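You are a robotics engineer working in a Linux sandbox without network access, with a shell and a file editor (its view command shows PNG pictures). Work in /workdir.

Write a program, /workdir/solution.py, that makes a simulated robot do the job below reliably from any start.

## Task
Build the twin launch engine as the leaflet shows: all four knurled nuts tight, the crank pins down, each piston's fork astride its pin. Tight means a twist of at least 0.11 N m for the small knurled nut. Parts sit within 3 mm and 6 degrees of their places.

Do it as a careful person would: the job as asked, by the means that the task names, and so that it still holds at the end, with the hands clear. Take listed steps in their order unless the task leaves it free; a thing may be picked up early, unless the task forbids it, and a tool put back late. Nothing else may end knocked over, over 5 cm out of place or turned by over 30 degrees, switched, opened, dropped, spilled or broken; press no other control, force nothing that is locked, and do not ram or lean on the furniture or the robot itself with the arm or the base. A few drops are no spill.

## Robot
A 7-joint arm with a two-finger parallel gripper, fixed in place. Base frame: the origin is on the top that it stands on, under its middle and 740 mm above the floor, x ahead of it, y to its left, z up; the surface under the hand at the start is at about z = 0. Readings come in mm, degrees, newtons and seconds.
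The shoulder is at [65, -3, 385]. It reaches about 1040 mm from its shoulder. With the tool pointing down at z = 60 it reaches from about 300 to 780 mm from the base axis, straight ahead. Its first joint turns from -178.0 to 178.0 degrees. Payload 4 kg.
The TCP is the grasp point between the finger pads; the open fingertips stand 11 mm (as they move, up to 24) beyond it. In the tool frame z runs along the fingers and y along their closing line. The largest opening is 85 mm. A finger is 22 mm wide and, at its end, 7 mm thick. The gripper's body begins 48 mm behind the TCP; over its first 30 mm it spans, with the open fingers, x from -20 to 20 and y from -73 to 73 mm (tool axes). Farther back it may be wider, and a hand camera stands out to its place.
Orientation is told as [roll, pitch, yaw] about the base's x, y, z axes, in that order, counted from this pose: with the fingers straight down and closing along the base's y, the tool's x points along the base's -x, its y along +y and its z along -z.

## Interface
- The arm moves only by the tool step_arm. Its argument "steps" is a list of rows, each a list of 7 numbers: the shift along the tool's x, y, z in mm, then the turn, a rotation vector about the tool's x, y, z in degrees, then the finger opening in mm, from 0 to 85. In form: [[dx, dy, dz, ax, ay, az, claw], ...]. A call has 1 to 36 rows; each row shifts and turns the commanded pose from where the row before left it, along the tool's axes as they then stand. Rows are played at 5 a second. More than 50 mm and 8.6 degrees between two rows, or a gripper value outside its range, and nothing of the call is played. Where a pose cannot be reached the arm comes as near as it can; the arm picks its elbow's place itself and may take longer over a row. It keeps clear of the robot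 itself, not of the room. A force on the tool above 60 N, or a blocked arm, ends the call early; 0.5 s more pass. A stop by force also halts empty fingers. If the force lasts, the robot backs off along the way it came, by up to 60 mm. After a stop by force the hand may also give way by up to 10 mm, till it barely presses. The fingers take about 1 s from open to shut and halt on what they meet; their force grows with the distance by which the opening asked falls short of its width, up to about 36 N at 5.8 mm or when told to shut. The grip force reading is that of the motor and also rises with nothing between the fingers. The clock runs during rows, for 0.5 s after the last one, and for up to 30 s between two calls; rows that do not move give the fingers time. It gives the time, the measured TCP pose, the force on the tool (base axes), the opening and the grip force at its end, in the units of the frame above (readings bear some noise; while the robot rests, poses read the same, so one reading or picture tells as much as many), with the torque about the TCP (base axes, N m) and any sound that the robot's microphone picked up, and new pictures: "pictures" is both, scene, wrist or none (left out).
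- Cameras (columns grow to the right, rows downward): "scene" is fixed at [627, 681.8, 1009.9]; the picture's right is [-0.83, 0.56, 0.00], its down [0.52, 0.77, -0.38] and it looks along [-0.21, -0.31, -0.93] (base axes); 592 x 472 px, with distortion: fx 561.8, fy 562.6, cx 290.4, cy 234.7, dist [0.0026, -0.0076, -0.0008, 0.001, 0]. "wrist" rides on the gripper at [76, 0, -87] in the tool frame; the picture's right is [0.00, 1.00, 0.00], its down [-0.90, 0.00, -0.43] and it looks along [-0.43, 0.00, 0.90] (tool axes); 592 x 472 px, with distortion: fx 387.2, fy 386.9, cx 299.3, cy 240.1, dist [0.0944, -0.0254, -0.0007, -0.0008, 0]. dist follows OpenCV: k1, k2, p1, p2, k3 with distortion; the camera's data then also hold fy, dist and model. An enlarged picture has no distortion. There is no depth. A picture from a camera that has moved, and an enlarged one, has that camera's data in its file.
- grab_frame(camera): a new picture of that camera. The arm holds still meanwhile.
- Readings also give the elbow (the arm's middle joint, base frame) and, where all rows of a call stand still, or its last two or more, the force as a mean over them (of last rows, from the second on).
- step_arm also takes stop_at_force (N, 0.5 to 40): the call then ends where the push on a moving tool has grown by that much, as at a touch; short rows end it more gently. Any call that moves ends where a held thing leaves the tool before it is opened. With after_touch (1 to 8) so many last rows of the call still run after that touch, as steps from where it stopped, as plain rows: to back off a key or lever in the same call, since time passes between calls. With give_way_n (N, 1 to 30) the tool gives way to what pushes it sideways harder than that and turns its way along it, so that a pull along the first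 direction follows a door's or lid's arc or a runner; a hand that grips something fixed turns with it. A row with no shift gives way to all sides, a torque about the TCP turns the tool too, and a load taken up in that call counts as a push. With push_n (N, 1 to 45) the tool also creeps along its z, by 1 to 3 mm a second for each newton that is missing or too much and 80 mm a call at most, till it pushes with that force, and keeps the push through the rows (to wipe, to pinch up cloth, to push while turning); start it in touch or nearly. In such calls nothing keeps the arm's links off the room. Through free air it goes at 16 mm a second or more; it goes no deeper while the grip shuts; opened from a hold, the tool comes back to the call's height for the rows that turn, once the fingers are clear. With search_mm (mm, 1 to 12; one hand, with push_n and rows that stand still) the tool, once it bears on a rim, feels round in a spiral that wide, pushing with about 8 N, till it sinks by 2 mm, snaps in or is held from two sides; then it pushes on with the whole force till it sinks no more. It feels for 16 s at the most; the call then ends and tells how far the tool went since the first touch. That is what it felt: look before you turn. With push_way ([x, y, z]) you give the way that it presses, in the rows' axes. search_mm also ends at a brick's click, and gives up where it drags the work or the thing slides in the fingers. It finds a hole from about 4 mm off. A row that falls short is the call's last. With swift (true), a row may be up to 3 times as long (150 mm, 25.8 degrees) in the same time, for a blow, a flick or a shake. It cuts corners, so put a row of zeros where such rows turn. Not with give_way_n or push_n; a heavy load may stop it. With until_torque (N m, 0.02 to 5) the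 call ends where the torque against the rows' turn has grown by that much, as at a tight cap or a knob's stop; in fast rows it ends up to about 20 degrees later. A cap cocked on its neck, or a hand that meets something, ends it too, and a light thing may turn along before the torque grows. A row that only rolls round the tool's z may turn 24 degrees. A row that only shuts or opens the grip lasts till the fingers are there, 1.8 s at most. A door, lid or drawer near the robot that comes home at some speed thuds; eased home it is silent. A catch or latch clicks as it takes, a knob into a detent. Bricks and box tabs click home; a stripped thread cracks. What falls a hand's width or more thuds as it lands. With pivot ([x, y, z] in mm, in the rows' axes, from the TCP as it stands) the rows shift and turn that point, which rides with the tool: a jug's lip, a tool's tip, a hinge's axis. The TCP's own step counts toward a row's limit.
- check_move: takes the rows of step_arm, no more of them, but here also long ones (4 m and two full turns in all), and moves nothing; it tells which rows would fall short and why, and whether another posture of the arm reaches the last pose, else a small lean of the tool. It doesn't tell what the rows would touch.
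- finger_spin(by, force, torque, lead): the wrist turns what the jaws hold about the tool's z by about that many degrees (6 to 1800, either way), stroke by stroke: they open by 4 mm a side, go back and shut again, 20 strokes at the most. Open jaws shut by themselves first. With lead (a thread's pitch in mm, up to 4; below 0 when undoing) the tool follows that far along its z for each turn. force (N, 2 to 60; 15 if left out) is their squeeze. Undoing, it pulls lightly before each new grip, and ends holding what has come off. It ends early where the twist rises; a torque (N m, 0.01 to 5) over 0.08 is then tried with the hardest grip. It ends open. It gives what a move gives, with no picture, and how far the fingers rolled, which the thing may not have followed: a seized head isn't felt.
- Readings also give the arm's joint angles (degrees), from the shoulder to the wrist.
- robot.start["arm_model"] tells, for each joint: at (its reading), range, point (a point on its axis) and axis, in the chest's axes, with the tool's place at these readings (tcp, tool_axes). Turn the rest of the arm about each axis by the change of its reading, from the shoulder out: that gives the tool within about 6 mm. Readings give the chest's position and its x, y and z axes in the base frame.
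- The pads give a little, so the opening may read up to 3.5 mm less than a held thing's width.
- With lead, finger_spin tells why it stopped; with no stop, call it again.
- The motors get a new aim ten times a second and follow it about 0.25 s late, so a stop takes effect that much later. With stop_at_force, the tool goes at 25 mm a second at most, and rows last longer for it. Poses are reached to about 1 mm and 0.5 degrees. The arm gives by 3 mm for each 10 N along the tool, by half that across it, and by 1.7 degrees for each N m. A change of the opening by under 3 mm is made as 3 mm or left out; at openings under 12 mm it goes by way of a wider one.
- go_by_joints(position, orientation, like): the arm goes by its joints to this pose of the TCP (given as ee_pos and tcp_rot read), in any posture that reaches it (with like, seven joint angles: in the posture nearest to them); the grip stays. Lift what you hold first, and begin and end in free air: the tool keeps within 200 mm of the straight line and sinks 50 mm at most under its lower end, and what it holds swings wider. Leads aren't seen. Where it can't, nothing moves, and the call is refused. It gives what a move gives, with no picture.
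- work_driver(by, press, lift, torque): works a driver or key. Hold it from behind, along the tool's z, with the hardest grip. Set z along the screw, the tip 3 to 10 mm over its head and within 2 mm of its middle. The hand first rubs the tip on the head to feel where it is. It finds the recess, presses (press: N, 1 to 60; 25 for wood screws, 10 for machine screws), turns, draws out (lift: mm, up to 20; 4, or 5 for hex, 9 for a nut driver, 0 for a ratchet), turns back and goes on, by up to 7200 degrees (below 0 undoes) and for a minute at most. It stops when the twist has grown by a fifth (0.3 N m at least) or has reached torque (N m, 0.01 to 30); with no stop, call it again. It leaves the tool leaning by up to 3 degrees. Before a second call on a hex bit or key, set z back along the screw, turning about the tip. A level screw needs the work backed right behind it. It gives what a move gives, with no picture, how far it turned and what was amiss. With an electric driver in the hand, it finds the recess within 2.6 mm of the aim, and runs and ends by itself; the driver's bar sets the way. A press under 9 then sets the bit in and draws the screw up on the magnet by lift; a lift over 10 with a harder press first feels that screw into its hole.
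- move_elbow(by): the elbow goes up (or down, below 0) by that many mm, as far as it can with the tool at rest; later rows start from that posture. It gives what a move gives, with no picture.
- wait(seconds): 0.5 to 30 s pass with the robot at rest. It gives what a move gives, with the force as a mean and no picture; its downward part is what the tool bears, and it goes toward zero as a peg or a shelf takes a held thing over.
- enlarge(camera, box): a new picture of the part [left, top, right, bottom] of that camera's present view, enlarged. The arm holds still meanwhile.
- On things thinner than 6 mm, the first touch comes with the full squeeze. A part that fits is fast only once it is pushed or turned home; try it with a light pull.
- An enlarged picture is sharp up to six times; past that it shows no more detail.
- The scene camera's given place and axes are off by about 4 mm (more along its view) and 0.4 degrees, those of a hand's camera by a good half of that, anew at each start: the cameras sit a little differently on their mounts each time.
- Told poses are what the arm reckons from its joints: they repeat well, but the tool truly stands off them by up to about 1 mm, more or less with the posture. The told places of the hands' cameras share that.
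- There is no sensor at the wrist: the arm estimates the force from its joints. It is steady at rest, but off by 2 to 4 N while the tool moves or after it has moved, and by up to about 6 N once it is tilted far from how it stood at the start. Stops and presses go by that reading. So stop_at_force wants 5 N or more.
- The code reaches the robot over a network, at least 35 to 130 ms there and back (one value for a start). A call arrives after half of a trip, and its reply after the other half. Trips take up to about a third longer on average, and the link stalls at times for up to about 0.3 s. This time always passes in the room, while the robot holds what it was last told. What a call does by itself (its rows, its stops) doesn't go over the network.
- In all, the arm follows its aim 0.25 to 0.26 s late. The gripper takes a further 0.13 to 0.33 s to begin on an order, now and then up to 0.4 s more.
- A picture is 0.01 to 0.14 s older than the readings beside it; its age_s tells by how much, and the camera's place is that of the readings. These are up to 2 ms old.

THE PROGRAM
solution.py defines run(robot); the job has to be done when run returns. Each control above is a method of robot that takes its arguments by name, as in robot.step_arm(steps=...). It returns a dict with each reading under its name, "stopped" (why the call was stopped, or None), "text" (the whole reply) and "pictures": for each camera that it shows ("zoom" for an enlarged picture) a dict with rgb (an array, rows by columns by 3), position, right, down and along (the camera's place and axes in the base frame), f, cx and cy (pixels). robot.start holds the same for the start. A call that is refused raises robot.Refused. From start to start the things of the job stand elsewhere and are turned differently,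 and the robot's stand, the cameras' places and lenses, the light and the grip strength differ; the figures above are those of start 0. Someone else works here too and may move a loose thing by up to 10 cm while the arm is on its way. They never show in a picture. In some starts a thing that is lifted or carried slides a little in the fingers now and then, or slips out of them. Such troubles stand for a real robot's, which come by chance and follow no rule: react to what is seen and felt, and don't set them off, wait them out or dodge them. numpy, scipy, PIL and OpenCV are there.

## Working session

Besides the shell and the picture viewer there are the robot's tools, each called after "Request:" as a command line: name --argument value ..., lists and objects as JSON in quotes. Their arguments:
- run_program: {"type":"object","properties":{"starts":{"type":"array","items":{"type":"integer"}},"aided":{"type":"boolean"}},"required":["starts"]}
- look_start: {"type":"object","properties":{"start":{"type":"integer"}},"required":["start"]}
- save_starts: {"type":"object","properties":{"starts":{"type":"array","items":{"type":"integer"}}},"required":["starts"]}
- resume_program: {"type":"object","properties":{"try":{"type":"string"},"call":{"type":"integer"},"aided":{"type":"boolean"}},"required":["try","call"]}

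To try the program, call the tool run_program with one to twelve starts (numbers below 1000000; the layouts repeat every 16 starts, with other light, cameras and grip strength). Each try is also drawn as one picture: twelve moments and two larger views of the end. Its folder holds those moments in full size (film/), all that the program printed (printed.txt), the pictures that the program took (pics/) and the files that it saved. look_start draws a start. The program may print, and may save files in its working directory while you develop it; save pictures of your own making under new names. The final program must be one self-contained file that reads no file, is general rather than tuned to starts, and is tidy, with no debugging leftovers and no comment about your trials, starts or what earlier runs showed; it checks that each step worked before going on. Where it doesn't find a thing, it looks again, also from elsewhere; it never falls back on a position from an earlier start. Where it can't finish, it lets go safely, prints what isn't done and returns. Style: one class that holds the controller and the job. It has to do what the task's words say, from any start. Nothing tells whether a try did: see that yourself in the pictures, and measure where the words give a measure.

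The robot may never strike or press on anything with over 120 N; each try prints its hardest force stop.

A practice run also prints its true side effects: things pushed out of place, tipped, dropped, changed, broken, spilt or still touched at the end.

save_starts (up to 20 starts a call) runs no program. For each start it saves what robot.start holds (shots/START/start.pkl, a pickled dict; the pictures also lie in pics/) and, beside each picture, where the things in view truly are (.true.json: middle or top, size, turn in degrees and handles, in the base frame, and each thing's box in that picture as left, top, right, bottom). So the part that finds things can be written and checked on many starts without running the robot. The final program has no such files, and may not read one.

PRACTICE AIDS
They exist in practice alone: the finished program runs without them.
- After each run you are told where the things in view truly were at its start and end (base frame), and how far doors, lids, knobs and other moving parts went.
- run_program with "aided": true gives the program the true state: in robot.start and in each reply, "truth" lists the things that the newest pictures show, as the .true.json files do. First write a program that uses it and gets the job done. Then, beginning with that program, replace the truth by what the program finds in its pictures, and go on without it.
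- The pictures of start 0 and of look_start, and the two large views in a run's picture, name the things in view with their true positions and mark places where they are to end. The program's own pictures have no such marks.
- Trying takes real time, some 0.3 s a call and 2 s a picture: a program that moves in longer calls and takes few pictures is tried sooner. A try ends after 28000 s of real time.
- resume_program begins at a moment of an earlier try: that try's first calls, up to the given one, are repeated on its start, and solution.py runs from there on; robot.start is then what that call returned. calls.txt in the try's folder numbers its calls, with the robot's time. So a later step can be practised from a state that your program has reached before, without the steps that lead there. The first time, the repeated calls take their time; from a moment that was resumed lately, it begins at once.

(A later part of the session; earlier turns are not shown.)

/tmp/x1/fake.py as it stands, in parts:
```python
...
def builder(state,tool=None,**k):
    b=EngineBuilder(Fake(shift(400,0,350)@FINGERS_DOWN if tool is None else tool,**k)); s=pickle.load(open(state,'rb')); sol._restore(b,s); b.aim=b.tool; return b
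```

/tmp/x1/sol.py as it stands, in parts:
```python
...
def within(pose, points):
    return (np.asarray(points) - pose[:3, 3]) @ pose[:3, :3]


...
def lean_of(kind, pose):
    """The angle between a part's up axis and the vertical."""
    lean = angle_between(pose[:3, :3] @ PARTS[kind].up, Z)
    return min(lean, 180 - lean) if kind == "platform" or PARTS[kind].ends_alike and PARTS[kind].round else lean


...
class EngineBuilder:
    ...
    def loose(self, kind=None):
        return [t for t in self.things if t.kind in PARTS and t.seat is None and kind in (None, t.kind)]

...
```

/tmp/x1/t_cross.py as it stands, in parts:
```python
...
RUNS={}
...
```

```bash
cd /workdir; sed -n 1,260p solution.py
```

```text
"""Builds the twin launch engine in the leaflet's order.

The kit and the gripper are modelled as rods and boxes. The same models serve to find and measure things, by
laying their edges on the pictures' edges, and to plan grips and paths that keep clear of everything else.
For each seat on the engine the robot measures a loose part, picks it up (setting it down once or twice if it
has to be turned over), lines it up by the hand camera, pushes it home by feel and checks how it sits. A part
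that slips or has been moved is searched for, and the step is tried again.

Lengths are in mm, angles in degrees, poses are 4 x 4 matrices in the robot's base frame.
"""
import itertools
from functools import lru_cache
from types import SimpleNamespace as Record

import cv2
import numpy as np
from scipy import ndimage
from scipy.linalg import block_diag
from scipy.spatial.transform import Rotation

X, Y, Z = np.eye(3)
BOTH = (-1, 1)


# ---------------------------------------------------------------- poses

def shift(*vector):
    pose = np.eye(4)
    pose[:3, 3] = vector
    return pose


def turn(axis, angle):
    pose = np.eye(4)
    pose[:3, :3] = cv2.Rodrigues(np.asarray(axis, float) * np.radians(angle))[0]
    return pose


def frame(position, axes):
    pose = shift(*position)
    pose[:3, :3] = axes
    return pose


def inverse(pose):
    return frame(-pose[:3, 3] @ pose[:3, :3], pose[:3, :3].T)


def carry(pose, points):
    return np.asarray(points) @ pose[:3, :3].T + pose[:3, 3]


def within(pose, points):
    return (np.asarray(points) - pose[:3, 3]) @ pose[:3, :3]


def turn_vector(axes):
    return np.degrees(Rotation.from_matrix(axes).as_rotvec())


def nudged(pose, step):
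    """The pose shifted by step[:3] and turned about its origin by step[3:] (radians)."""
    return frame(pose[:3, 3] + step[:3], cv2.Rodrigues(np.array(step[3:], float))[0] @ pose[:3, :3])


def length(vectors):
    return np.sqrt(np.einsum("...i,...i", vectors, vectors))


def unit(vectors):
    return vectors / (length(vectors)[..., None] + 1e-12)


def angle_between(a, b):
    return np.degrees(np.arccos(np.clip(np.dot(a, b), -1, 1)))


def tilt_of(poses):
    """How far the z axes of poses are from pointing straight down."""
    return np.degrees(np.arccos(np.clip(-poses[..., 2, 2], -1, 1)))


def grid(*ranges):
    return np.stack(np.meshgrid(*ranges, indexing="ij"), -1).reshape(-1, len(ranges))


# ---------------------------------------------------------------- solids

def rod(colour, radius, low, high, at=(0, 0), axis=2, bevel=0.0):
    """A cylinder along one axis. The colour "hole" cuts; a bevel below 0 is a countersink."""
    axes = np.roll(np.eye(3), axis + 1, 0)
    return Record(colour=colour, round=True, bevel=bevel, pose=frame(axes @ [*at, (low + high) / 2], axes),
                  half=np.array([radius, radius, abs(high - low) / 2]))


def box(colour, x, y, z, pose=np.eye(4)):
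    """A block. Each extent is a (low, high) pair or a half width."""
    ends = np.array([e if isinstance(e, tuple) else (-e, e) for e in (x, y, z)], float)
    return Record(colour=colour, round=False, bevel=0.0, pose=pose @ shift(*ends.mean(1)),
                  half=np.abs(ends[:, 1] - ends[:, 0]) / 2)


def solid_distance(solid, points):
    """Signed distance from a rod or a box."""
    axes = solid.pose[:3, :3].T
    local = np.abs(axes @ points.T - axes @ solid.pose[:3, 3:])
    if solid.round:
        beyond = np.array([np.sqrt(local[0] ** 2 + local[1] ** 2) - solid.half[0], local[2] - solid.half[2]])
    else:
        beyond = local - solid.half[:, None]
    plain = np.sqrt((np.maximum(beyond, 0) ** 2).sum(0)) + np.minimum(beyond.max(0), 0)
    return np.maximum(plain, (beyond.sum(0) + solid.bevel) * 0.707) if solid.bevel > 0 else plain


def distance(shape, points):
    """Signed distance from a shape's surface."""
    result = np.min([solid_distance(s, points) for s in shape.solids], 0)
    for hole in shape.holes:
        result = np.maximum(result, -solid_distance(hole, points))
    return result


def ray_span(solid, origins, ways, shrink):
    """Where rays enter and leave a solid; they miss where the first exceeds the second."""
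    start, way = within(solid.pose, origins).T, (ways @ solid.pose[:3, :3]).T + 1e-9
    half = (solid.half - shrink)[:, None]
    a, b = (-half - start) / way, (half - start) / way
    low, high = np.minimum(a, b), np.maximum(a, b)
    if not solid.round:
        return low.max(0), high.min(0)
    square = way[0] ** 2 + way[1] ** 2
    middle = -(start[0] * way[0] + start[1] * way[1]) / square
    root = np.sqrt(np.maximum(middle ** 2 - (start[0] ** 2 + start[1] ** 2 - half[0] ** 2) / square, 0))
    return np.maximum(low[2], middle - root), np.minimum(high[2], middle + root)


def hidden(shape, points, eye, swell=0.0):
    """Which points the shape hides from the eye."""
    ways = eye - points
    far = length(ways)
    ways = ways / far[:, None]
    result = np.zeros(len(points), bool)
    low, high = ray_span(shape.bounds, points, ways, -swell - 0.1)
    near = np.flatnonzero(np.minimum(high, far) > np.maximum(low, 0))
    if len(near):
        points, ways, far = points[near], ways[near], far[near]
        gaps = [ray_span(h, points, ways, swell - 0.15) for h in shape.holes]
        for solid in shape.solids:
            low, high = ray_span(solid, points, ways, 0.1 + solid.bevel / 2 - swell)
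            low, high = np.maximum(low, 0), np.minimum(high, far)
            hit = high > low + 0.05
            for enter, leave in gaps:
                hit &= (enter > low + 0.9) | (leave < high - 0.9)
            result[near] |= hit
    return result


def spread(half, step):
    count = max(1, round(2 * half / step))
    return ((np.arange(count) + 0.5) / count * 2 - 1) * half


def ring(radius, step):
    angles = np.linspace(0.05, 2 * np.pi + 0.05, max(8, int(2 * np.pi * radius / step)), endpoint=False)
    return np.c_[np.cos(angles), np.sin(angles), 0 * angles]


def solid_edges(solid, step):
    """Points on a solid's sharp edges, and the edges' directions."""
    half, bevel, found = solid.half, solid.bevel, []
    if solid.round:
        rims = {(half[0] - bevel, half[2]), (half[0], half[2] - abs(bevel))}
        for (radius, height), side in itertools.product(sorted(rims), BOTH):
            out = ring(radius, step)
            found.append((out * radius + side * height * Z, np.cross(Z, out)))
    else:
        for axis, a, b in itertools.product(range(3), BOTH, BOTH):
            points = np.roll(grid(spread(half[axis], step) / half[axis], [a], [b]), axis, 1) * half
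            found.append((points, np.tile(np.eye(3)[axis], (len(points), 1))))
    points, ways = map(np.vstack, zip(*found))
    return carry(solid.pose, points), ways @ solid.pose[:3, :3].T


def solid_skin(solid, step):
    """Points spread over a solid's faces."""
    half = solid.half
    if solid.round:
        found = [ring(half[0], step) * half[0] + z * Z for z in spread(half[2], step)]
        found += [ring(r, step) * r + side * half[2] * Z for side in BOTH
                  for r in spread(half[0] / 2, step) + half[0] / 2]
    else:
        found = [grid(*[[-h, h] if i == axis else spread(h, step) for i, h in enumerate(half)])
                 for axis in range(3)]
    return carry(solid.pose, np.vstack(found))


def make_shape(items, step=1.0):
    """A body of solids and holes, with the samples that sight and clearance checks need."""
    shape = Record(solids=[s for s in items if s.colour != "hole"],
                   holes=[s for s in items if s.colour == "hole"], step=step)
    points, ways = map(np.vstack, zip(*[solid_edges(s, step) for s in items]))
    keep = distance(shape, points) > -0.12
    keep &= np.min([solid_distance(s, points) for s in shape.solids], 0) < 0.12
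    keep &= distance(shape, points) < 0.12
    shape.edges, shape.ways = points[keep], ways[keep]
    shape.flanks = np.array([[*carry(s.pose, z * Z), *(side * s.pose[:3, 2]), s.half[0]]
                             for s in shape.solids if s.round for side in BOTH
                             for z in spread(s.half[2] - s.bevel, step)]).reshape(-1, 7)
    skins = [solid_skin(s, 2.5 * step) for s in shape.solids]
    colours = np.concatenate([[s.colour] * len(p) for s, p in zip(shape.solids, skins)])
    keep = np.abs(distance(shape, np.vstack(skins))) < 0.1
    shape.skin, shape.colours = np.vstack(skins)[keep], colours[keep]
    shape.normals = unit(np.transpose([distance(shape, shape.skin + way) - distance(shape, shape.skin - way)
                                       for way in 0.1 * np.eye(3)]))
    shape.points = np.vstack([shape.skin, shape.edges[::2]])
    shape.bounds = box("", *zip(shape.edges.min(0), shape.edges.max(0)))
    shape.middle = shape.bounds.pose[:3, 3]
    shape.radius = length(shape.edges - shape.middle).max()
    return shape


def outline(shape, eyes, every=1):
    """Edge and contour points, their directions and whether they show, for each of the eyes."""
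    eyes = np.reshape(eyes, (-1, 1, 3))
    flanks = shape.flanks[::every | 1]
    centre, axis, radius = flanks[:, :3], flanks[:, 3:6], flanks[:, 6:]
    away = eyes - centre
    away -= axis * (away * axis).sum(-1, keepdims=True)
    sine = np.minimum(radius / (length(away)[..., None] + 1e-9), 1)
    away = unit(away)
    contour = centre + radius * (sine * away + np.sqrt(1 - sine ** 2) * np.cross(axis, away))
    edges = shape.edges[::every | 1]
    points = np.concatenate([np.broadcast_to(edges, (len(eyes), *edges.shape)), contour], 1)
    shows = ~hidden(shape, points.reshape(-1, 3), np.repeat(eyes[:, 0], points.shape[1], 0))
    shows = shows.reshape(points.shape[:2])
    shows[:, len(edges):] &= sine[..., 0] < 0.9
    return points, np.vstack([shape.ways[::every | 1], axis]), shows


# ---------------------------------------------------------------- the kit
# Kit frame: on the mat under the engine's middle, x towards the FLY WHEEL label, z up.

BOARD_TOP, SHAFT_HEIGHT, SOCKET_TOP = 12.0, 66.0, 45.3
STUDS = [(62 * a, 21 * b) for a in BOTH for b in BOTH]
SOCKETS = [(43 * a, 21 * b) for a in BOTH for b in BOTH]
PILLAR_STANDS = [(x, y) for x in (-203, -156) for y in (-43, -93)]
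PISTON_HOLDERS = [(195, 50), (285, 50)]
CRANK_REST, PLATFORM_REST, WHEEL_REST = (-12, -140), (-262, 57), (170, -140)
STOWED = ([("pillar", (*at, 60.5)) for at in PILLAR_STANDS] + [("piston", (*at, 12.5)) for at in PISTON_HOLDERS]
          + [("platform", (*PLATFORM_REST, 24))])
LEAFLET_SLOPE = turn(X, 57)
WALLS = (660, 545)

SHAPES = {
    "bed": make_shape(
        [box("grey", 114.8, 59.8, (12, 26)), box("red", 77, 35.7, (26, 36)),
         box("label", (82.3, 108), (-51, -27), (25.9, 26.05))]
        + [box("red", (54.1 * a, 69.9 * a), 29.9, (36, SHAFT_HEIGHT)) for a in BOTH]
        + [rod("hole", 5.2, 54 * a, 70 * a, (0, SHAFT_HEIGHT), axis=0) for a in BOTH]
        + [rod("steel", 2.5, SHAFT_HEIGHT, 88.7, at, bevel=1.2) for at in STUDS]
```

```bash
cd /tmp/x1; export OMP_NUM_THREADS=1 OPENBLAS_NUM_THREADS=1; cat > q.py <<'E'
from t_cross import *
print(RUNS[13])
o=builder(RUNS[13])
for t in o.loose(): print(t.kind, within(o.kit,t.pose[:3,3]).round(), round(lean_of(t.kind,t.pose)), {k:(round(v,2) if isinstance(v,float) else v) for k,v in vars(t).items() if k not in('pose','shape','kind')})
E
python q.py 2>&1 | cut -c1-200; ls /workdir/runs | tail -30
```

```text
/workdir/runs/057_start109/state_0051.pkl
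pillar [-203.  -43.   60.] 0 {'seat': None, 'failures': 0}
pillar [-203.  -93.   61.] 0 {'seat': None, 'failures': 0}
pillar [-156.  -43.   60.] 0 {'seat': None, 'failures': 0}
pillar [-156.  -93.   61.] 0 {'seat': None, 'failures': 0}
piston [195.  50.  12.] 0 {'seat': None, 'failures': 0}
piston [285.  50.  12.] 0 {'seat': None, 'failures': 0}
platform [-262.   57.   24.] 0 {'seat': None, 'failures': 0}
crank [ -12. -140.   34.] 90 {'seat': None, 'failures': 0}
wheel [170. -71.  49.] 90 {'seat': None, 'failures': 0}
cylinder [242.  14.  12.] 0 {'seat': None, 'failures': 0}
cylinder [360.  49.  12.] 0 {'seat': None, 'failures': 0}
keep [-246.  -28.   20.] 0 {'seat': None, 'failures': 0}
keep [-350. -192.   15.] 20 {'seat': None, 'failures': 0}
head [198. 105.  12.] 0 {'seat': None, 'failures': 0}
head [302.   3.  12.] 1 {'seat': None, 'failures': 0}
nut [-353.  -12.   18.] 5 {'seat': None, 'failures': 0}
nut [-305.   -8.   19.] 2 {'seat': None, 'failures': 0}
nut [-290.  -57.   19.] 2 {'seat': None, 'failures': 0}
nut [-241. -101.   18.] 2 {'seat': None, 'failures': 0}
055_start90
055_start93
055_start95
055_start96
055_start97
056_start97
057_start100
057_start102
057_start105
057_start106
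057_start107
057_start108
057_start109
057_start110
057_start111
057_start117
057_start98
057_start99
058_start112
058_start113
058_start114
058_start115
058_start116
058_start118
058_start119
058_start120
058_start121
058_start122
058_start123
058_start124
```

```bash
cd /workdir; grep -n -i -E "setback|keep" runs/057_start109/printed.txt | head -30 | cut -c1-220; grep -n -i -E "keep" runs/057_start109/*.json runs/057_start109/*.txt 2>/dev/null | grep -v printed | head -5 | cut -c1-300; ls runs/057_start109 | head -20
```

```text
runs/057_start109/log.txt:6:51|201 found keep [-246.2 -28.4 21.6] 0.33 0.57 0.77
runs/057_start109/log.txt:7:51|201 found keep [-350.3 -192.4 16.80] 20.02 0.55 0.91
runs/057_start109/log.txt:31:94|274 == seat keep [-62.0 0.00 71.8]
runs/057_start109/log.txt:33:103|285 inspect keep 2 [-245.9 -28.4 18.64] 0.00 0.74 1.00 (1.39 0.34)
runs/057_start109/log.txt:42:126|311   home keep 0.46 [0.46 0.26 -0.45] (-1.90 -1.90 5.70)
calls.txt
film
film.png
first
log.txt
pics
printed.txt
solution.py
state_0051.pkl
state_0094.pkl
state_0131.pkl
state_0160.pkl
state_0196.pkl
state_0265.pkl
state_0330.pkl
state_0401.pkl
state_0470.pkl
state_0529.pkl
state_0565.pkl
state_0600.pkl
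```

```bash
cd /workdir; sed -n 1,62p runs/057_start109/log.txt | cut -c1-200
```

```text
20|35 kit 0.50 [375.3 369.0 0.07] [0.71 0.74 3.80] [-0.14 0.03 0.05]
51|113 found crank [0.36 -139.8 30.3] 89.83 0.51 0.97
51|135 found wheel [169.7 -71.0 48.8] 90.00 0.58 0.79
51|167 found cylinder [242.0 13.54 37.8] 0.01 0.50 0.82
51|167 found cylinder [359.8 49.2 37.6] 0.46 0.51 0.80
51|201 found keep [-246.2 -28.4 21.6] 0.33 0.57 0.77
51|201 found keep [-350.3 -192.4 16.80] 20.02 0.55 0.91
51|208 found head [197.5 104.6 22.4] 0.29 0.53 0.89
51|208 found head [302.2 3.37 22.3] 0.65 0.51 0.91
51|214 found nut [-353.2 -11.99 17.92] 4.96 0.76 0.82
51|214 found nut [-305.2 -8.39 19.20] 1.91 0.64 0.80
51|214 found nut [-290.1 -57.2 18.94] 1.69 0.63 0.68
51|214 found nut [-241.2 -101.2 18.40] 1.94 0.55 0.85
51|214 == seat crank [0.00 0.00 66.0]
58|235   measure (0.53 0.53 0.48 0.43 0.47 0.43 0.47 0.37)
58|235 inspect crank 2 [-12.47 -139.9 33.9] 90.06 0.53 0.91 (0.24 0.65)
58|236 plan (0.78 True 19.80 31.80 0.28)
63|241   pre 0.47 0.98 [0.65 0.14 0.00]
65|243   closed 19.90 19.80 34.80
68|246   hand 19.90 0.55 0.99 (0 0 0) [-0.39 -0.04 -0.32] [0.14 -0.10 -0.22]
73|249   hand 19.90 0.58 0.84 (0 0 0) [0.10 -0.00 -0.10] [0.04 0.11 0.01]
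74|250   guide 0.55 820.65 [-0.14 -0.10 0.00]
77|252   hand 19.90 0.59 0.84 (0 0 0) [-0.00 0.01 -0.00] [-0.03 0.01 0.00]
78|253   guide 0.53 793.71 [-0.15 0.08 0.00]
82|256    ! step_arm stopped in row 5: the force on the tool changed by as much as was asked; the commanded pose now lies on the row's line, as far along as the tool got
82|256   stop [-0.10 0.12 -0.37] (0.50 -0.90 -1.40)
82|256   home crank 0.37 [-0.10 0.12 -0.37] (0.50 -0.90 -1.40)
87|259   guide 0.55 936.39 [-0.37 -0.42 0.00]
87|260   sits 0.56 0.84 [0.04 0.01 0.03] 0.05 1.98 0.56 0.56 789.77
94|274   crank 0.54 0.01 -0.53
94|274 == seat keep [-62.0 0.00 71.8]
103|285   measure (0.75 0.67 0.75 0.75 0.74 0.75)
103|285 inspect keep 2 [-245.9 -28.4 18.64] 0.00 0.74 1.00 (1.39 0.34)
103|288 plan (2.36 True 15.70 27.70 0.00)
107|290   pre 0.69 1.00 [0.01 -0.07 0.00]
109|292   closed 16.10 15.70 35.20
112|295   hand 16.10 0.65 1.00 (0 0 0) [1.57 0.19 -1.44] [-0.19 1.17 -0.54]
117|303   hand 16.10 0.70 1.00 (0 0 0) [-1.19 -0.09 1.66] [0.02 -1.33 0.04]
118|303   guide 0.44 686.90 [-0.16 0.19 0.00]
121|305   hand 16.10 0.71 1.00 (0 0 0) [-0.14 -0.00 0.15] [-0.05 -0.14 0.02]
122|306   guide 0.47 616.51 [-0.03 -0.22 0.00]
126|311   home keep 0.46 [0.46 0.26 -0.45] (-1.90 -1.90 5.70)
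131|315   guide 0.44 686.77 [-0.18 -0.25 0.00]
131|315   sits 0.70 0.97 [0.35 1.09 2.38] 2.63 1.59 0.70 0.70 282.08
131|315 == seat keep [62.0 0.00 71.8]
140|323   measure (0.68 0.59 0.66 0.66 0.66 0.66)
140|323 inspect keep 2 [-350.4 -192.5 16.19] 20.58 0.68 0.94 (1.04 1.07)
140|323 plan (6.98 False 15.70 27.70 54.48)
146|328   pre 0.68 1.00 [-0.11 -0.05 0.00]
148|330   closed 16.10 15.70 34.50
151|333   hand 16.10 0.75 1.00 (0 0 0) [0.81 0.35 -1.19] [-0.71 -0.36 -0.15]
151|375   park [259.7 -132.0 49.5] 20.37
156|385   hand 16.10 0.67 1.00 (0 0 0) [0.09 -0.06 -0.18] [0.04 -0.45 -0.15]
160|388 == seat keep [62.0 0.00 71.8]
168|398   measure (0.65 0.44 0.44 0.41 0.45 0.71)
168|398 inspect keep 2 [288.1 -115.1 18.29] 0.00 0.70 0.85 (11.12 20.54)
168|402 plan (2.36 True 57.70 69.70 0.00)
172|405   pre 0.66 1.00 [0.01 0.34 0.00]
174|407   closed 58.00 57.70 34.70
177|409   hand 58.00 0.70 1.00 (0 0 0) [0.13 -0.05 -0.42] [-0.25 0.47 -0.11]
182|415   hand 58.00 0.66 0.81 (0 0 0) [-0.10 0.05 0.22] [-0.12 -1.18 -0.18]
183|416   guide 0.56 963.86 [-0.29 -0.18 -0.00]
```

Request:
run_program --starts '[125,126,127,133]'

```text
start 125: the program ran to its end; ended at 2317 s after 1087 calls; force stops 0; side effects: none; picture: runs/059_start125/film.png
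truly, at the start (base frame, mm): bright twin crank middle [374.0, 510.0, 30.0], turned 180.0 degrees; brass bearing keep middle [725.0, 563.0, 16.0], turned 177.0 degrees; brass bearing keep middle [621.0, 399.0, 18.0], turned -156.0 degrees; maroon disc wheel middle [205.0, 441.0, 48.0], turned -160.0 degrees; turned pillar middle [578.0, 463.0, 61.0], turned 180.0 degrees; turned pillar middle [578.0, 413.0, 61.0], turned 180.0 degrees; turned pillar middle [531.0, 463.0, 61.0], turned 180.0 degrees; turned pillar middle [531.0, 413.0, 61.0], turned 180.0 degrees; maroon cylinder platform middle [637.0, 313.0, 24.0], turned 180.0 degrees; lagged cylinder middle [133.0, 356.0, 38.0], turned 4.0 degrees; fork-ended piston middle [180.0, 320.0, 87.0], turned -180.0 degrees; brass gland head middle [177.0, 265.0, 23.0], turned 139.0 degrees; lagged cylinder middle [15.0, 320.0, 38.0], turned 169.0 degrees; fork-ended piston middle [90.0, 320.0, 87.0], turned 180.0 degrees; brass gland head middle [73.0, 366.0, 23.0], turned 8.0 degrees; small knurled nut middle [616.0, 472.0, 18.0], turned 8.0 degrees
truly, at the end (base frame, mm): bright twin crank middle [362.0, 370.0, 62.0], turned 180.0 degrees; brass bearing keep middle [313.0, 371.0, 72.0], turned -180.0 degrees; brass bearing keep middle [437.0, 370.0, 72.0], turned 0.0 degrees; maroon disc wheel middle [284.0, 370.0, 65.0], turned 180.0 degrees; turned pillar middle [332.0, 349.0, 85.0], turned 151.0 degrees; turned pillar middle [332.0, 391.0, 85.0], turned 164.0 degrees; turned pillar middle [418.0, 349.0, 85.0], turned 153.0 degrees; turned pillar middle [418.0, 391.0, 85.0], turned 165.0 degrees; maroon cylinder platform middle [375.0, 370.0, 129.0], turned 180.0 degrees; lagged cylinder middle [399.0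, 371.0, 153.0], turned -25.0 degrees; fork-ended piston middle [398.0, 371.0, 123.0], turned 0.0 degrees; brass gland head middle [399.0, 371.0, 183.0], turned -115.0 degrees; lagged cylinder middle [351.0, 370.0, 153.0], turned -92.0 degrees; fork-ended piston middle [351.0, 370.0, 123.0], turned -1.0 degrees; brass gland head middle [351.0, 370.0, 183.0], turned -58.0 degrees; small knurled nut middle [437.0, 391.0, 84.0], turned -13.0 degrees
Setback: the nut is no longer where it was.
Setback: the cylinder slipped out of the fingers.
Setback: the cylinder slipped out of the fingers.
Out of place at the last look: nothing

start 126: the program ran to its end; ended at 2198 s after 1070 calls; force stops 0; side effects: none; picture: runs/059_start126/film.png
truly, at the start (base frame, mm): bright twin crank middle [578.0, 112.0, 21.0], turned -47.0 degrees; brass bearing keep middle [774.0, -216.0, 18.0], turned 135.0 degrees; brass bearing keep middle [676.0, -204.0, 18.0], turned -49.0 degrees; maroon disc wheel middle [350.0, 40.0, 48.0], turned -33.0 degrees; turned pillar middle [701.0, -117.0, 61.0], turned 135.0 degrees; turned pillar middle [665.0, -152.0, 61.0], turned 135.0 degrees; turned pillar middle [668.0, -83.0, 61.0], turned 135.0 degrees; turned pillar middle [632.0, -119.0, 61.0], turned 135.0 degrees; maroon cylinder platform middle [636.0, -264.0, 24.0], turned 135.0 degrees; lagged cylinder middle [340.0, 177.0, 38.0], turned -146.0 degrees; fork-ended piston middle [318.0, 64.0, 87.0], turned 135.0 degrees; brass gland head middle [395.0, 121.0, 23.0], turned 71.0 degrees; lagged cylinder middle [365.0, 264.0, 38.0], turned 120.0 degrees; fork-ended piston middle [255.0, 127.0, 87.0], turned 135.0 degrees; brass gland head middle [392.0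, 348.0, 13.0], turned -62.0 degrees; small knurled nut middle [669.0, -40.0, 18.0], turned 112.0 degrees
truly, at the end (base frame, mm): bright twin crank middle [482.0, -29.0, 62.0], turned 135.0 degrees; brass bearing keep middle [447.0, 5.0, 72.0], turned -45.0 degrees; brass bearing keep middle [535.0, -83.0, 72.0], turned 135.0 degrees; maroon disc wheel middle [427.0, 26.0, 65.0], turned -45.0 degrees; turned pillar middle [445.0, -23.0, 85.0], turned 97.0 degrees; turned pillar middle [475.0, 7.0, 85.0], turned -112.0 degrees; turned pillar middle [506.0, -84.0, 85.0], turned -133.0 degrees; turned pillar middle [536.0, -54.0, 85.0], turned 143.0 degrees; maroon cylinder platform middle [491.0, -39.0, 129.0], turned 135.0 degrees; lagged cylinder middle [507.0, -55.0, 153.0], turned 155.0 degrees; fork-ended piston middle [507.0, -56.0, 123.0], turned 135.0 degrees; brass gland head middle [507.0, -56.0, 183.0], turned -8.0 degrees; lagged cylinder middle [473.0, -22.0, 153.0], turned 43.0 degrees; fork-ended piston middle [473.0, -21.0, 123.0], turned 136.0 degrees; brass gland head middle [473.0, -22.0, 183.0], turned -108.0 degrees; small knurled nut middle [550.0, -68.0, 84.0], turned -161.0 degrees
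Setback: the keep is no longer where it was.
Setback: the pillar did not go home.
Out of place at the last look: nothing

start 127: the program ran to its end; ended at 2094 s after 1038 calls; force stops 0; side effects: none; picture: runs/059_start127/film.png
truly, at the start (base frame, mm): bright twin crank middle [504.0, 68.0, 21.0], turned -38.0 degrees; brass bearing keep middle [653.0, -182.0, 18.0], turned -107.0 degrees; brass bearing keep middle [842.0, -147.0, 16.0], turned -127.0 degrees; maroon disc wheel middle [288.0, 45.0, 48.0], turned 125.0 degrees; turned pillar middle [665.0, -81.0, 61.0], turned 135.0 degrees; turned pillar middle [630.0, -116.0, 61.0], turned 135.0 degrees; turned pillar middle [632.0, -48.0, 61.0], turned 135.0 degrees; turned pillar middle [597.0, -83.0, 61.0], turned 135.0 degrees; maroon cylinder platform middle [601.0, -229.0, 24.0], turned 135.0 degrees; lagged cylinder middle [399.0, 286.0, 38.0], turned -109.0 degrees; fork-ended piston middle [283.0, 99.0, 87.0], turned 135.0 degrees; brass gland head middle [309.0, 139.0, 23.0], turned -43.0 degrees; lagged cylinder middle [229.0, 284.0, 38.0], turned 163.0 degrees; fork-ended piston middle [219.0, 163.0, 87.0], turned 135.0 degrees; brass gland head middle [268.0, 214.0, 23.0], turned -140.0 degrees; small knurled nut middle [692.0, -234.0, 18.0], turned -2.0 degrees
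truly, at the end (base frame, mm): bright twin crank middle [447.0, 6.0, 62.0], turned 135.0 degrees; brass bearing keep middle [500.0, -46.0, 72.0], turned 135.0 degrees; brass bearing keep middle [412.0, 40.0, 72.0], turned 135.0 degrees; maroon disc wheel middle [392.0, 61.0, 65.0], turned 135.0 degrees; turned pillar middle [411.0, 13.0, 85.0], turned 127.0 degrees; turned pillar middle [440.0, 42.0, 85.0], turned -161.0 degrees; turned pillar middle [471.0, -48.0, 85.0], turned 139.0 degrees; turned pillar middle [501.0, -19.0, 85.0], turned 172.0 degrees; maroon cylinder platform middle [456.0, -3.0, 129.0], turned 135.0 degrees; lagged cylinder middle [473.0, -20.0, 153.0], turned -33.0 degrees; fork-ended piston middle [473.0, -20.0, 123.0], turned 133.0 degrees; brass gland head middle [473.0, -20.0, 183.0], turned -104.0 degrees; lagged cylinder middle [439.0, 14.0, 153.0], turned 85.0 degrees; fork-ended piston middle [439.0, 14.0, 123.0], turned 136.0 degrees; brass gland head middle [439.0, 14.0, 183.0], turned -152.0 degrees; small knurled nut middle [427.0, 56.0, 84.0], turned 6.0 degrees
Setback: the keep is no longer where it was.
Out of place at the last look: nothing

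start 133: the program ran to its end; ended at 2344 s after 1059 calls; force stops 0; side effects: none; picture: runs/059_start133/film.png
truly, at the start (base frame, mm): bright twin crank middle [374.0, 560.0, 30.0], turned -180.0 degrees; brass bearing keep middle [736.0, 507.0, 18.0], turned 171.0 degrees; brass bearing keep middle [532.0, 409.0, 18.0], turned -172.0 degrees; maroon disc wheel middle [207.0, 496.0, 48.0], turned -10.0 degrees; turned pillar middle [578.0, 513.0, 61.0], turned 180.0 degrees; turned pillar middle [578.0, 463.0, 61.0], turned 180.0 degrees; turned pillar middle [531.0, 513.0, 61.0], turned -180.0 degrees; turned pillar middle [531.0, 463.0, 61.0], turned 180.0 degrees; maroon cylinder platform middle [637.0, 363.0, 24.0], turned -180.0 degrees; lagged cylinder middle [182.0, 257.0, 19.0], turned 0.0 degrees; fork-ended piston middle [180.0, 370.0, 87.0], turned -180.0 degrees; brass gland head middle [253.0, 323.0, 23.0], turned 3.0 degrees; lagged cylinder middle [33.0, 417.0, 38.0], turned -115.0 degrees; fork-ended piston middle [90.0, 370.0, 87.0], turned -180.0 degrees; brass gland head middle [52.0, 622.0, 13.0], turned 175.0 degrees; small knurled nut middle [688.0, 622.0, 6.0], turned 103.0 degrees
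truly, at the end (base frame, mm): bright twin crank middle [362.0, 420.0, 62.0], turned 180.0 degrees; brass bearing keep middle [313.0, 420.0, 72.0], turned 0.0 degrees; brass bearing keep middle [437.0, 420.0, 72.0], turned 0.0 degrees; maroon disc wheel middle [284.0, 420.0, 65.0], turned 180.0 degrees; turned pillar middle [332.0, 399.0, 85.0], turned 49.0 degrees; turned pillar middle [332.0, 441.0, 85.0], turned -135.0 degrees; turned pillar middle [418.0, 399.0, 85.0], turned 180.0 degrees; turned pillar middle [418.0, 441.0, 85.0], turned -60.0 degrees; maroon cylinder platform middle [375.0, 420.0, 129.0], turned -180.0 degrees; lagged cylinder middle [399.0, 420.0, 153.0], turned 170.0 degrees; fork-ended piston middle [399.0, 420.0, 123.0], turned 0.0 degrees; brass gland head middle [399.0, 420.0, 183.0], turned -39.0 degrees; lagged cylinder middle [351.0, 420.0, 153.0], turned -171.0 degrees; fork-ended piston middle [351.0, 420.0, 123.0], turned 180.0 degrees; brass gland head middle [351.0, 420.0, 183.0], turned 120.0 degrees; small knurled nut middle [313.0, 441.0, 84.0], turned 127.0 degrees
Out of place at the last look: nothing
```

View /workdir/runs/059_start125/film.png

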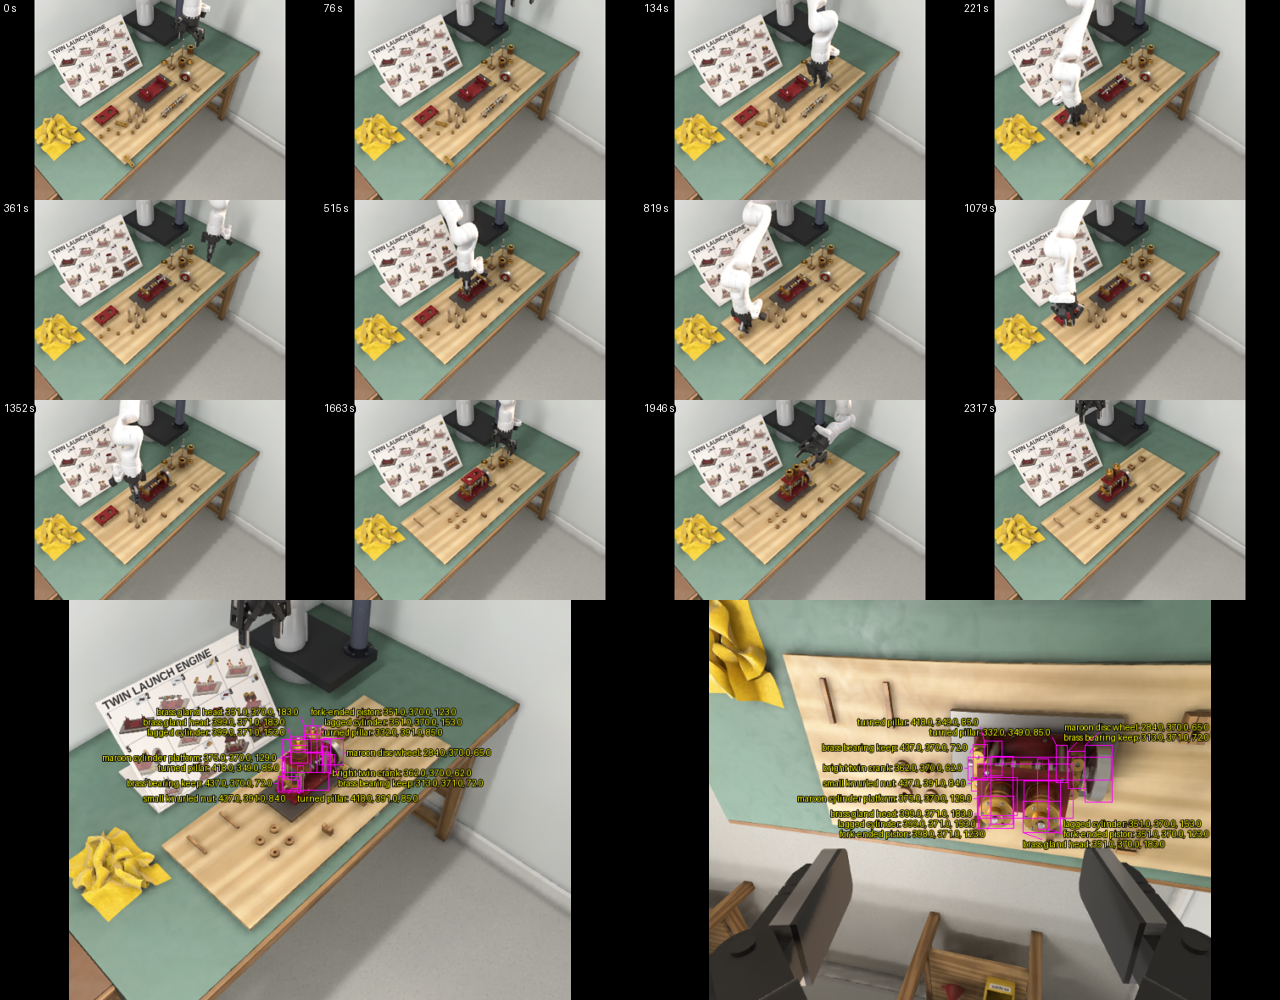

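```bash
cd /workdir; for s in 125 126 127 133; do ls runs/059_start$s/film | tr '\n' ' '; echo; ls runs/059_start$s/pics | tail -4 | tr '\n' ' '; echo; grep -c finger_spin runs/059_start$s/calls.txt; done; grep finger_spin runs/059_start125/calls.txt | cut -c1-260; wc -l /tmp/x1/o?.txt; cat /tmp/x1/o?.txt | grep -E "FAILED|ARM|REACH|no free|cannot|Error|views|could not" | cut -c1-330
```

```text
00_0s.png 01_76s.png 02_134s.png 03_221s.png 04_361s.png 05_515s.png 06_819s.png 07_1079s.png 08_1352s.png 09_1663s.png 10_1946s.png 11_2317s.png 
995_zoom.json 995_zoom.png 996_zoom.json 996_zoom.png 
4
00_0s.png 01_54s.png 02_117s.png 03_202s.png 04_329s.png 05_529s.png 06_745s.png 07_1040s.png 08_1289s.png 09_1590s.png 10_1864s.png 11_2198s.png 
995_zoom.json 995_zoom.png 996_zoom.json 996_zoom.png 
4
00_0s.png 01_47s.png 02_149s.png 03_218s.png 04_311s.png 05_485s.png 06_676s.png 07_1064s.png 08_1264s.png 09_1478s.png 10_1821s.png 11_2094s.png 
998_zoom.json 998_zoom.png 999_zoom.json 999_zoom.png 
4
00_0s.png 01_63s.png 02_123s.png 03_216s.png 04_343s.png 05_496s.png 06_803s.png 07_1093s.png 08_1365s.png 09_1682s.png 10_1966s.png 11_2344s.png 
993_zoom.json 993_zoom.png 996_zoom.json 996_zoom.png 
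4
267 568.4 s finger_spin
336 768.9 s finger_spin
406 969.5 s finger_spin
501 1218.3 s finger_spin
  37 /tmp/x1/o1.txt
  36 /tmp/x1/o2.txt
  73 total
4x13x0 7s [383. 327.] keep cannot be gripped where it lies. x6; FAILED 2 [-350. -192.   15.] lean 20 base [ 945. -150.]
5x8x14 346s [326. 436.] nut cannot be gripped where it lies. x7; FAILED 6 [-241. -138.   18.] lean 4 base [626. 575.]
5x10x0 201s [317. 421.] nut cannot be gripped where it lies.; park-pillar; park-nut
11x5x0 163s [365. 271.] clash-cylinder; park-nut x2; cylinder cannot be gripped where it lies. x7; FAILED 14 [194. 137.  19.] lean 90 base [230. 134.]
4x10x15 281s [397. 332.] nut cannot be gripped where it lies.; arm found no free way.; park-pillar; park-nut
```

```bash
cd /workdir; python - <<'E'
import glob,os,re
from PIL import Image
ims=[]
for s in (125,126,127,133):
    p=sorted(glob.glob(f'runs/059_start{s}/pics/*.png'),key=lambda f:int(os.path.basename(f).split('_')[0]))
    print([os.path.basename(f) for f in p[-6:]])
    ims+= [Image.open(f).convert('RGB').resize((480,383)) for f in p[-3:]]
W=Image.new('RGB',(480*3,383*4))
for i,m in enumerate(ims): W.paste(m,(480*(i%3),383*(i//3)))
W.save('/tmp/end059.png')
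E
```

```text
['1129_zoom.png', '1138_zoom.png', '1139_zoom.png', '1143_zoom.png', '1146_zoom.png', '1149_zoom.png']
['1112_zoom.png', '1121_zoom.png', '1122_zoom.png', '1127_zoom.png', '1130_zoom.png', '1133_zoom.png']
['1078_zoom.png', '1086_zoom.png', '1087_zoom.png', '1091_zoom.png', '1094_zoom.png', '1097_zoom.png']
['1101_zoom.png', '1110_zoom.png', '1111_zoom.png', '1115_zoom.png', '1118_zoom.png', '1121_zoom.png']
```

View /tmp/end059.png

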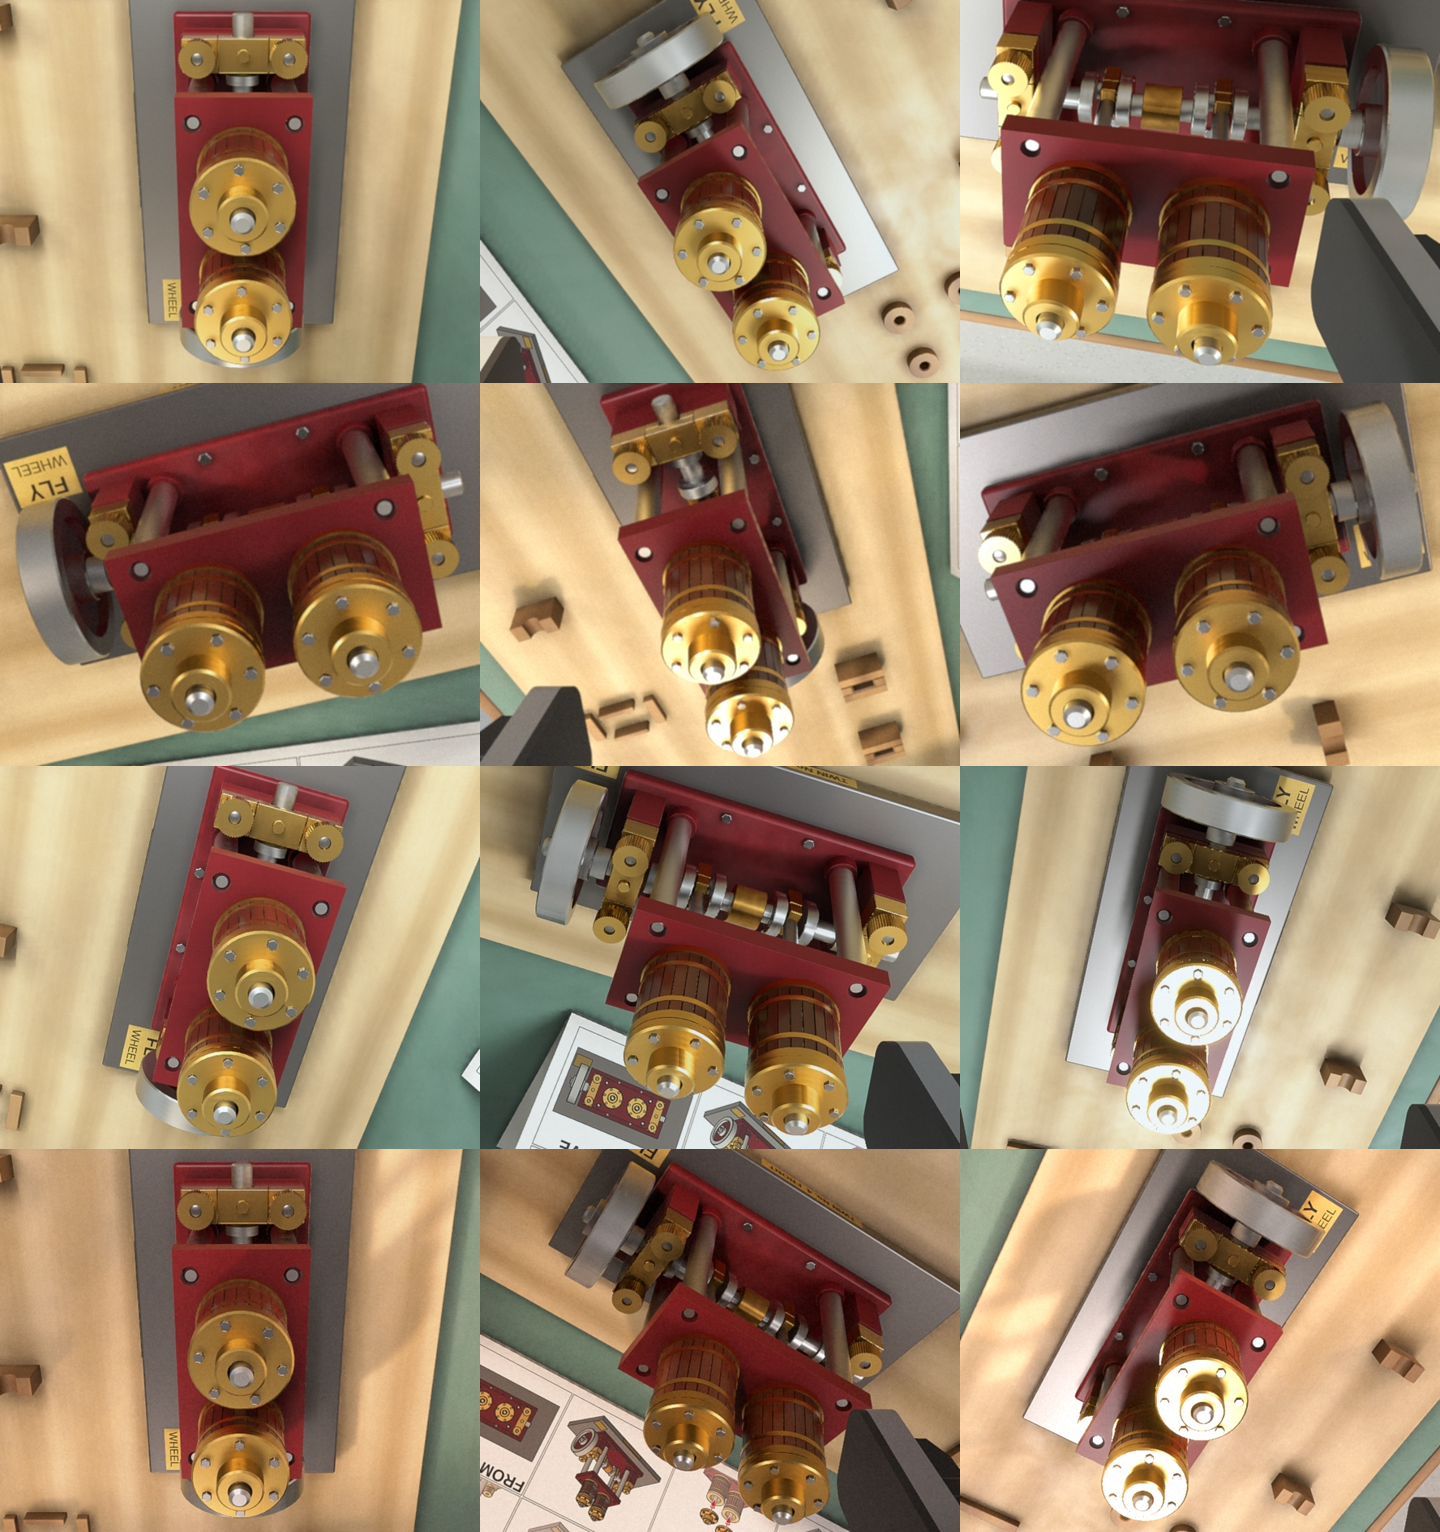

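```bash
cd /workdir; grep -n -E "^(def|class) |^    def " solution.py | sed -n '25,200p'
```

```text
222:def outline(shape, eyes, every=1):
323:def fingertip(opening):
328:def link(half_width, half_thickness, start, end):
336:def hand_shape(opening):
360:def arm_links(joints):
368:def reach_left(tools):
373:def postures(tool):
406:def grips(width, point, across, pitches, depths, offsets=(0, -4, 4, -7, 7), cost=0.0, above=Z, single=False):
418:def crank_grips():
431:def piston_grips():
442:def spins(axis, step, flips=False):
499:def seat(kind, place, entries, guides, mouth, way=-Z, pose=np.eye(4), proud=0.0):
521:def lean_of(kind, pose):
527:def nearest_alike(kind, pose, model):
537:def misfit(kind, pose, model):
543:def squared(kind, pose):
558:def make_view(picture, mount=np.eye(4)):
572:def project(view, points):
577:def inside(view, pixels, border=3):
582:def pixels_per_mm(view, point):
586:def on_level(view, pixels, height):
592:def edge_gaps(view):
605:def blocked(view, points, blockers, swell=0.0):
614:def seen_edges(view, shape, pose, blockers, spacing=0.0):
625:def find_edges(view, points, ways, spacing, reach):
651:def best_step(rows, found, prior, strayed, reach):
674:def leeway(position, tilt, axes=np.eye(3)):
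685:def end_on(view, thing):
692:def view_slack(view, point, calibrate):
699:def fit(views, shape, start, blockers=(), prior=FREE, reaches=FINE, calibrate=False):
736:def sweep(views, shape, poses, offsets, tolerance, budget=120):
760:def best_of(scores, poses, offsets, count):
765:def red_patches(view, height):
784:def colours_at(view, points):
791:def find_leaflet(views, kit):
811:def wood_colour(views, kit):
816:def tints(colours, wood):
822:def colour_match(views, shape, pose, blockers, wood):
839:def loose_edges(view, things):
861:def chart(views, things, kit, wood, levels):
891:def cell_of(points):
896:def spots_in(area):
909:def attitudes(kind, odd):
923:def best_views(views, point, things, count):
937:def covers(area, kind, poses, places):
950:def likely_poses(views, kind, spot, area, things, kit, odd):
973:def nudged_poses(views, thing, things):
984:def height_under(things, points):
995:def judge(views, shape, pose, things, wood, prior, reaches):
1003:class EngineBuilder:
1006:    def __init__(self, robot):
1020:    def new_thing(kind, pose, shape=None):
1023:    def others(self, thing):
1026:    def loose(self, kind=None):
1029:    def fitted(self, kind):
1034:    def take_in(self, reply):
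1041:    def call(self, control, **arguments):
1052:    def grip_holds(self):
1055:    def rows_to(self, goal, stride):
1068:    def move(self, goal, stride=20, **options):
1079:    def set_claw(self, opening):
1083:    def hand(self, tool):
1088:    def room(self, points, skip=None, most=40.0):
1103:    def hand_room(self, tool, opening, skip=None):
1107:    def arm_room(self, joints):
1116:    def posture(self, tool):
1122:    def load_points(self):
1127:    def line_is_clear(self, start, goal):
1134:    def swing_is_clear(self, start, first, last):
1146:    def swing(self, goal, joints, halvings=4):
1161:    def raised(self, tool, joints, height):
1174:    def rise(self, height):
1177:    def descend(self, goal):
1186:    def travel(self, goal):
1214:    def snap(self, points=None, camera="wrist"):
1233:    def snap_thing(self, thing, margin=5.0):
1239:    def eye_poses(self, eye, target, yaws=range(0, 360, 30)):
1248:    def go_to_best(self, options):
1259:    def look_from(self, eye, target, yaws=range(0, 360, 30)):
1262:    def look_at(self, points, far, earlier=(), skip=None):
1277:    def spot_kit(self, view):
1289:    def find_kit(self):
1314:    def place_kit(self, pose, views):
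1324:    def overview(self):
1337:    def views_around(self, place, half=140):
1346:    def missing(self):
1350:    def forget(self, thing):
1354:    def lose(self, thing, how):
1360:    def doubt(self, thing, why):
1365:    def roll_call(self, views):
1374:    def search(self, views, levels):
1392:    def can_lie(self, shape, pose, skip=None):
1400:    def candidates(self, views, area, kind, odd):
1424:    def survey(self, levels=GROUND):
1430:    def look_for_missing(self):
1441:    def measure(self, thing, views):
1467:    def close_views(self, thing):
1475:    def inspect(self, thing):
1488:    def standoff(self, thing, tool):
1492:    def rate_pick(self, thing, tool, width):
1515:    def fitting(self, thing, seat, grasp, width, short=0.0):
1540:    def restings(kind, grasp, width, rests=None):
1554:    def eased(self, thing, grip, tool, trials):
1572:    def choices(thing):
1583:    def best_grip(self, thing, seat, sequels):
1605:    def cramped_grip(self, thing):
1616:    def plan(self, thing, seat):
1622:    def reach(self, goal):
1628:    def grip(self, thing, tool, width, opening):
1649:    def lift(self):
1657:    def look_in_hand(self):
1678:    def let_go(self):
1686:    def parking(self, seat):
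1718:    def set_down(self, seat=None):
1735:    def way_to(self, seat):
1738:    def engine_shape(self, things):
1743:    def find_engine(self):
1763:    def sight_engine(self, seat):
1774:    def line_up(self, seat, place):
1786:    def push(self, goal, way, depth, stride):
1795:    def slide_on(self, seat, place, feel):
1815:    def insert(self, seat, place):
1829:    def sight(self, thing):
1836:    def turn_nut(self, angle, strokes):
1844:    def tighten(self, nut, seat):
1877:    def true_crank(self):
1915:    def pick_out(self, seat):
1926:    def in_the_way(self, thing):
1933:    def fetch(self, thing, seat):
1952:    def sits(self, thing, place, views, plainly=True):
1962:    def fit_part(self, seat):
1990:    def step(self, seat):
2003:    def on_seat(self, seat):
2006:    def attempt(self, action, *arguments):
2014:    def persist(self, times, action, *arguments):
2017:    def misplaced(self):
2029:    def stand_back(self):
2036:    def build(self):
2049:def run(robot):
```

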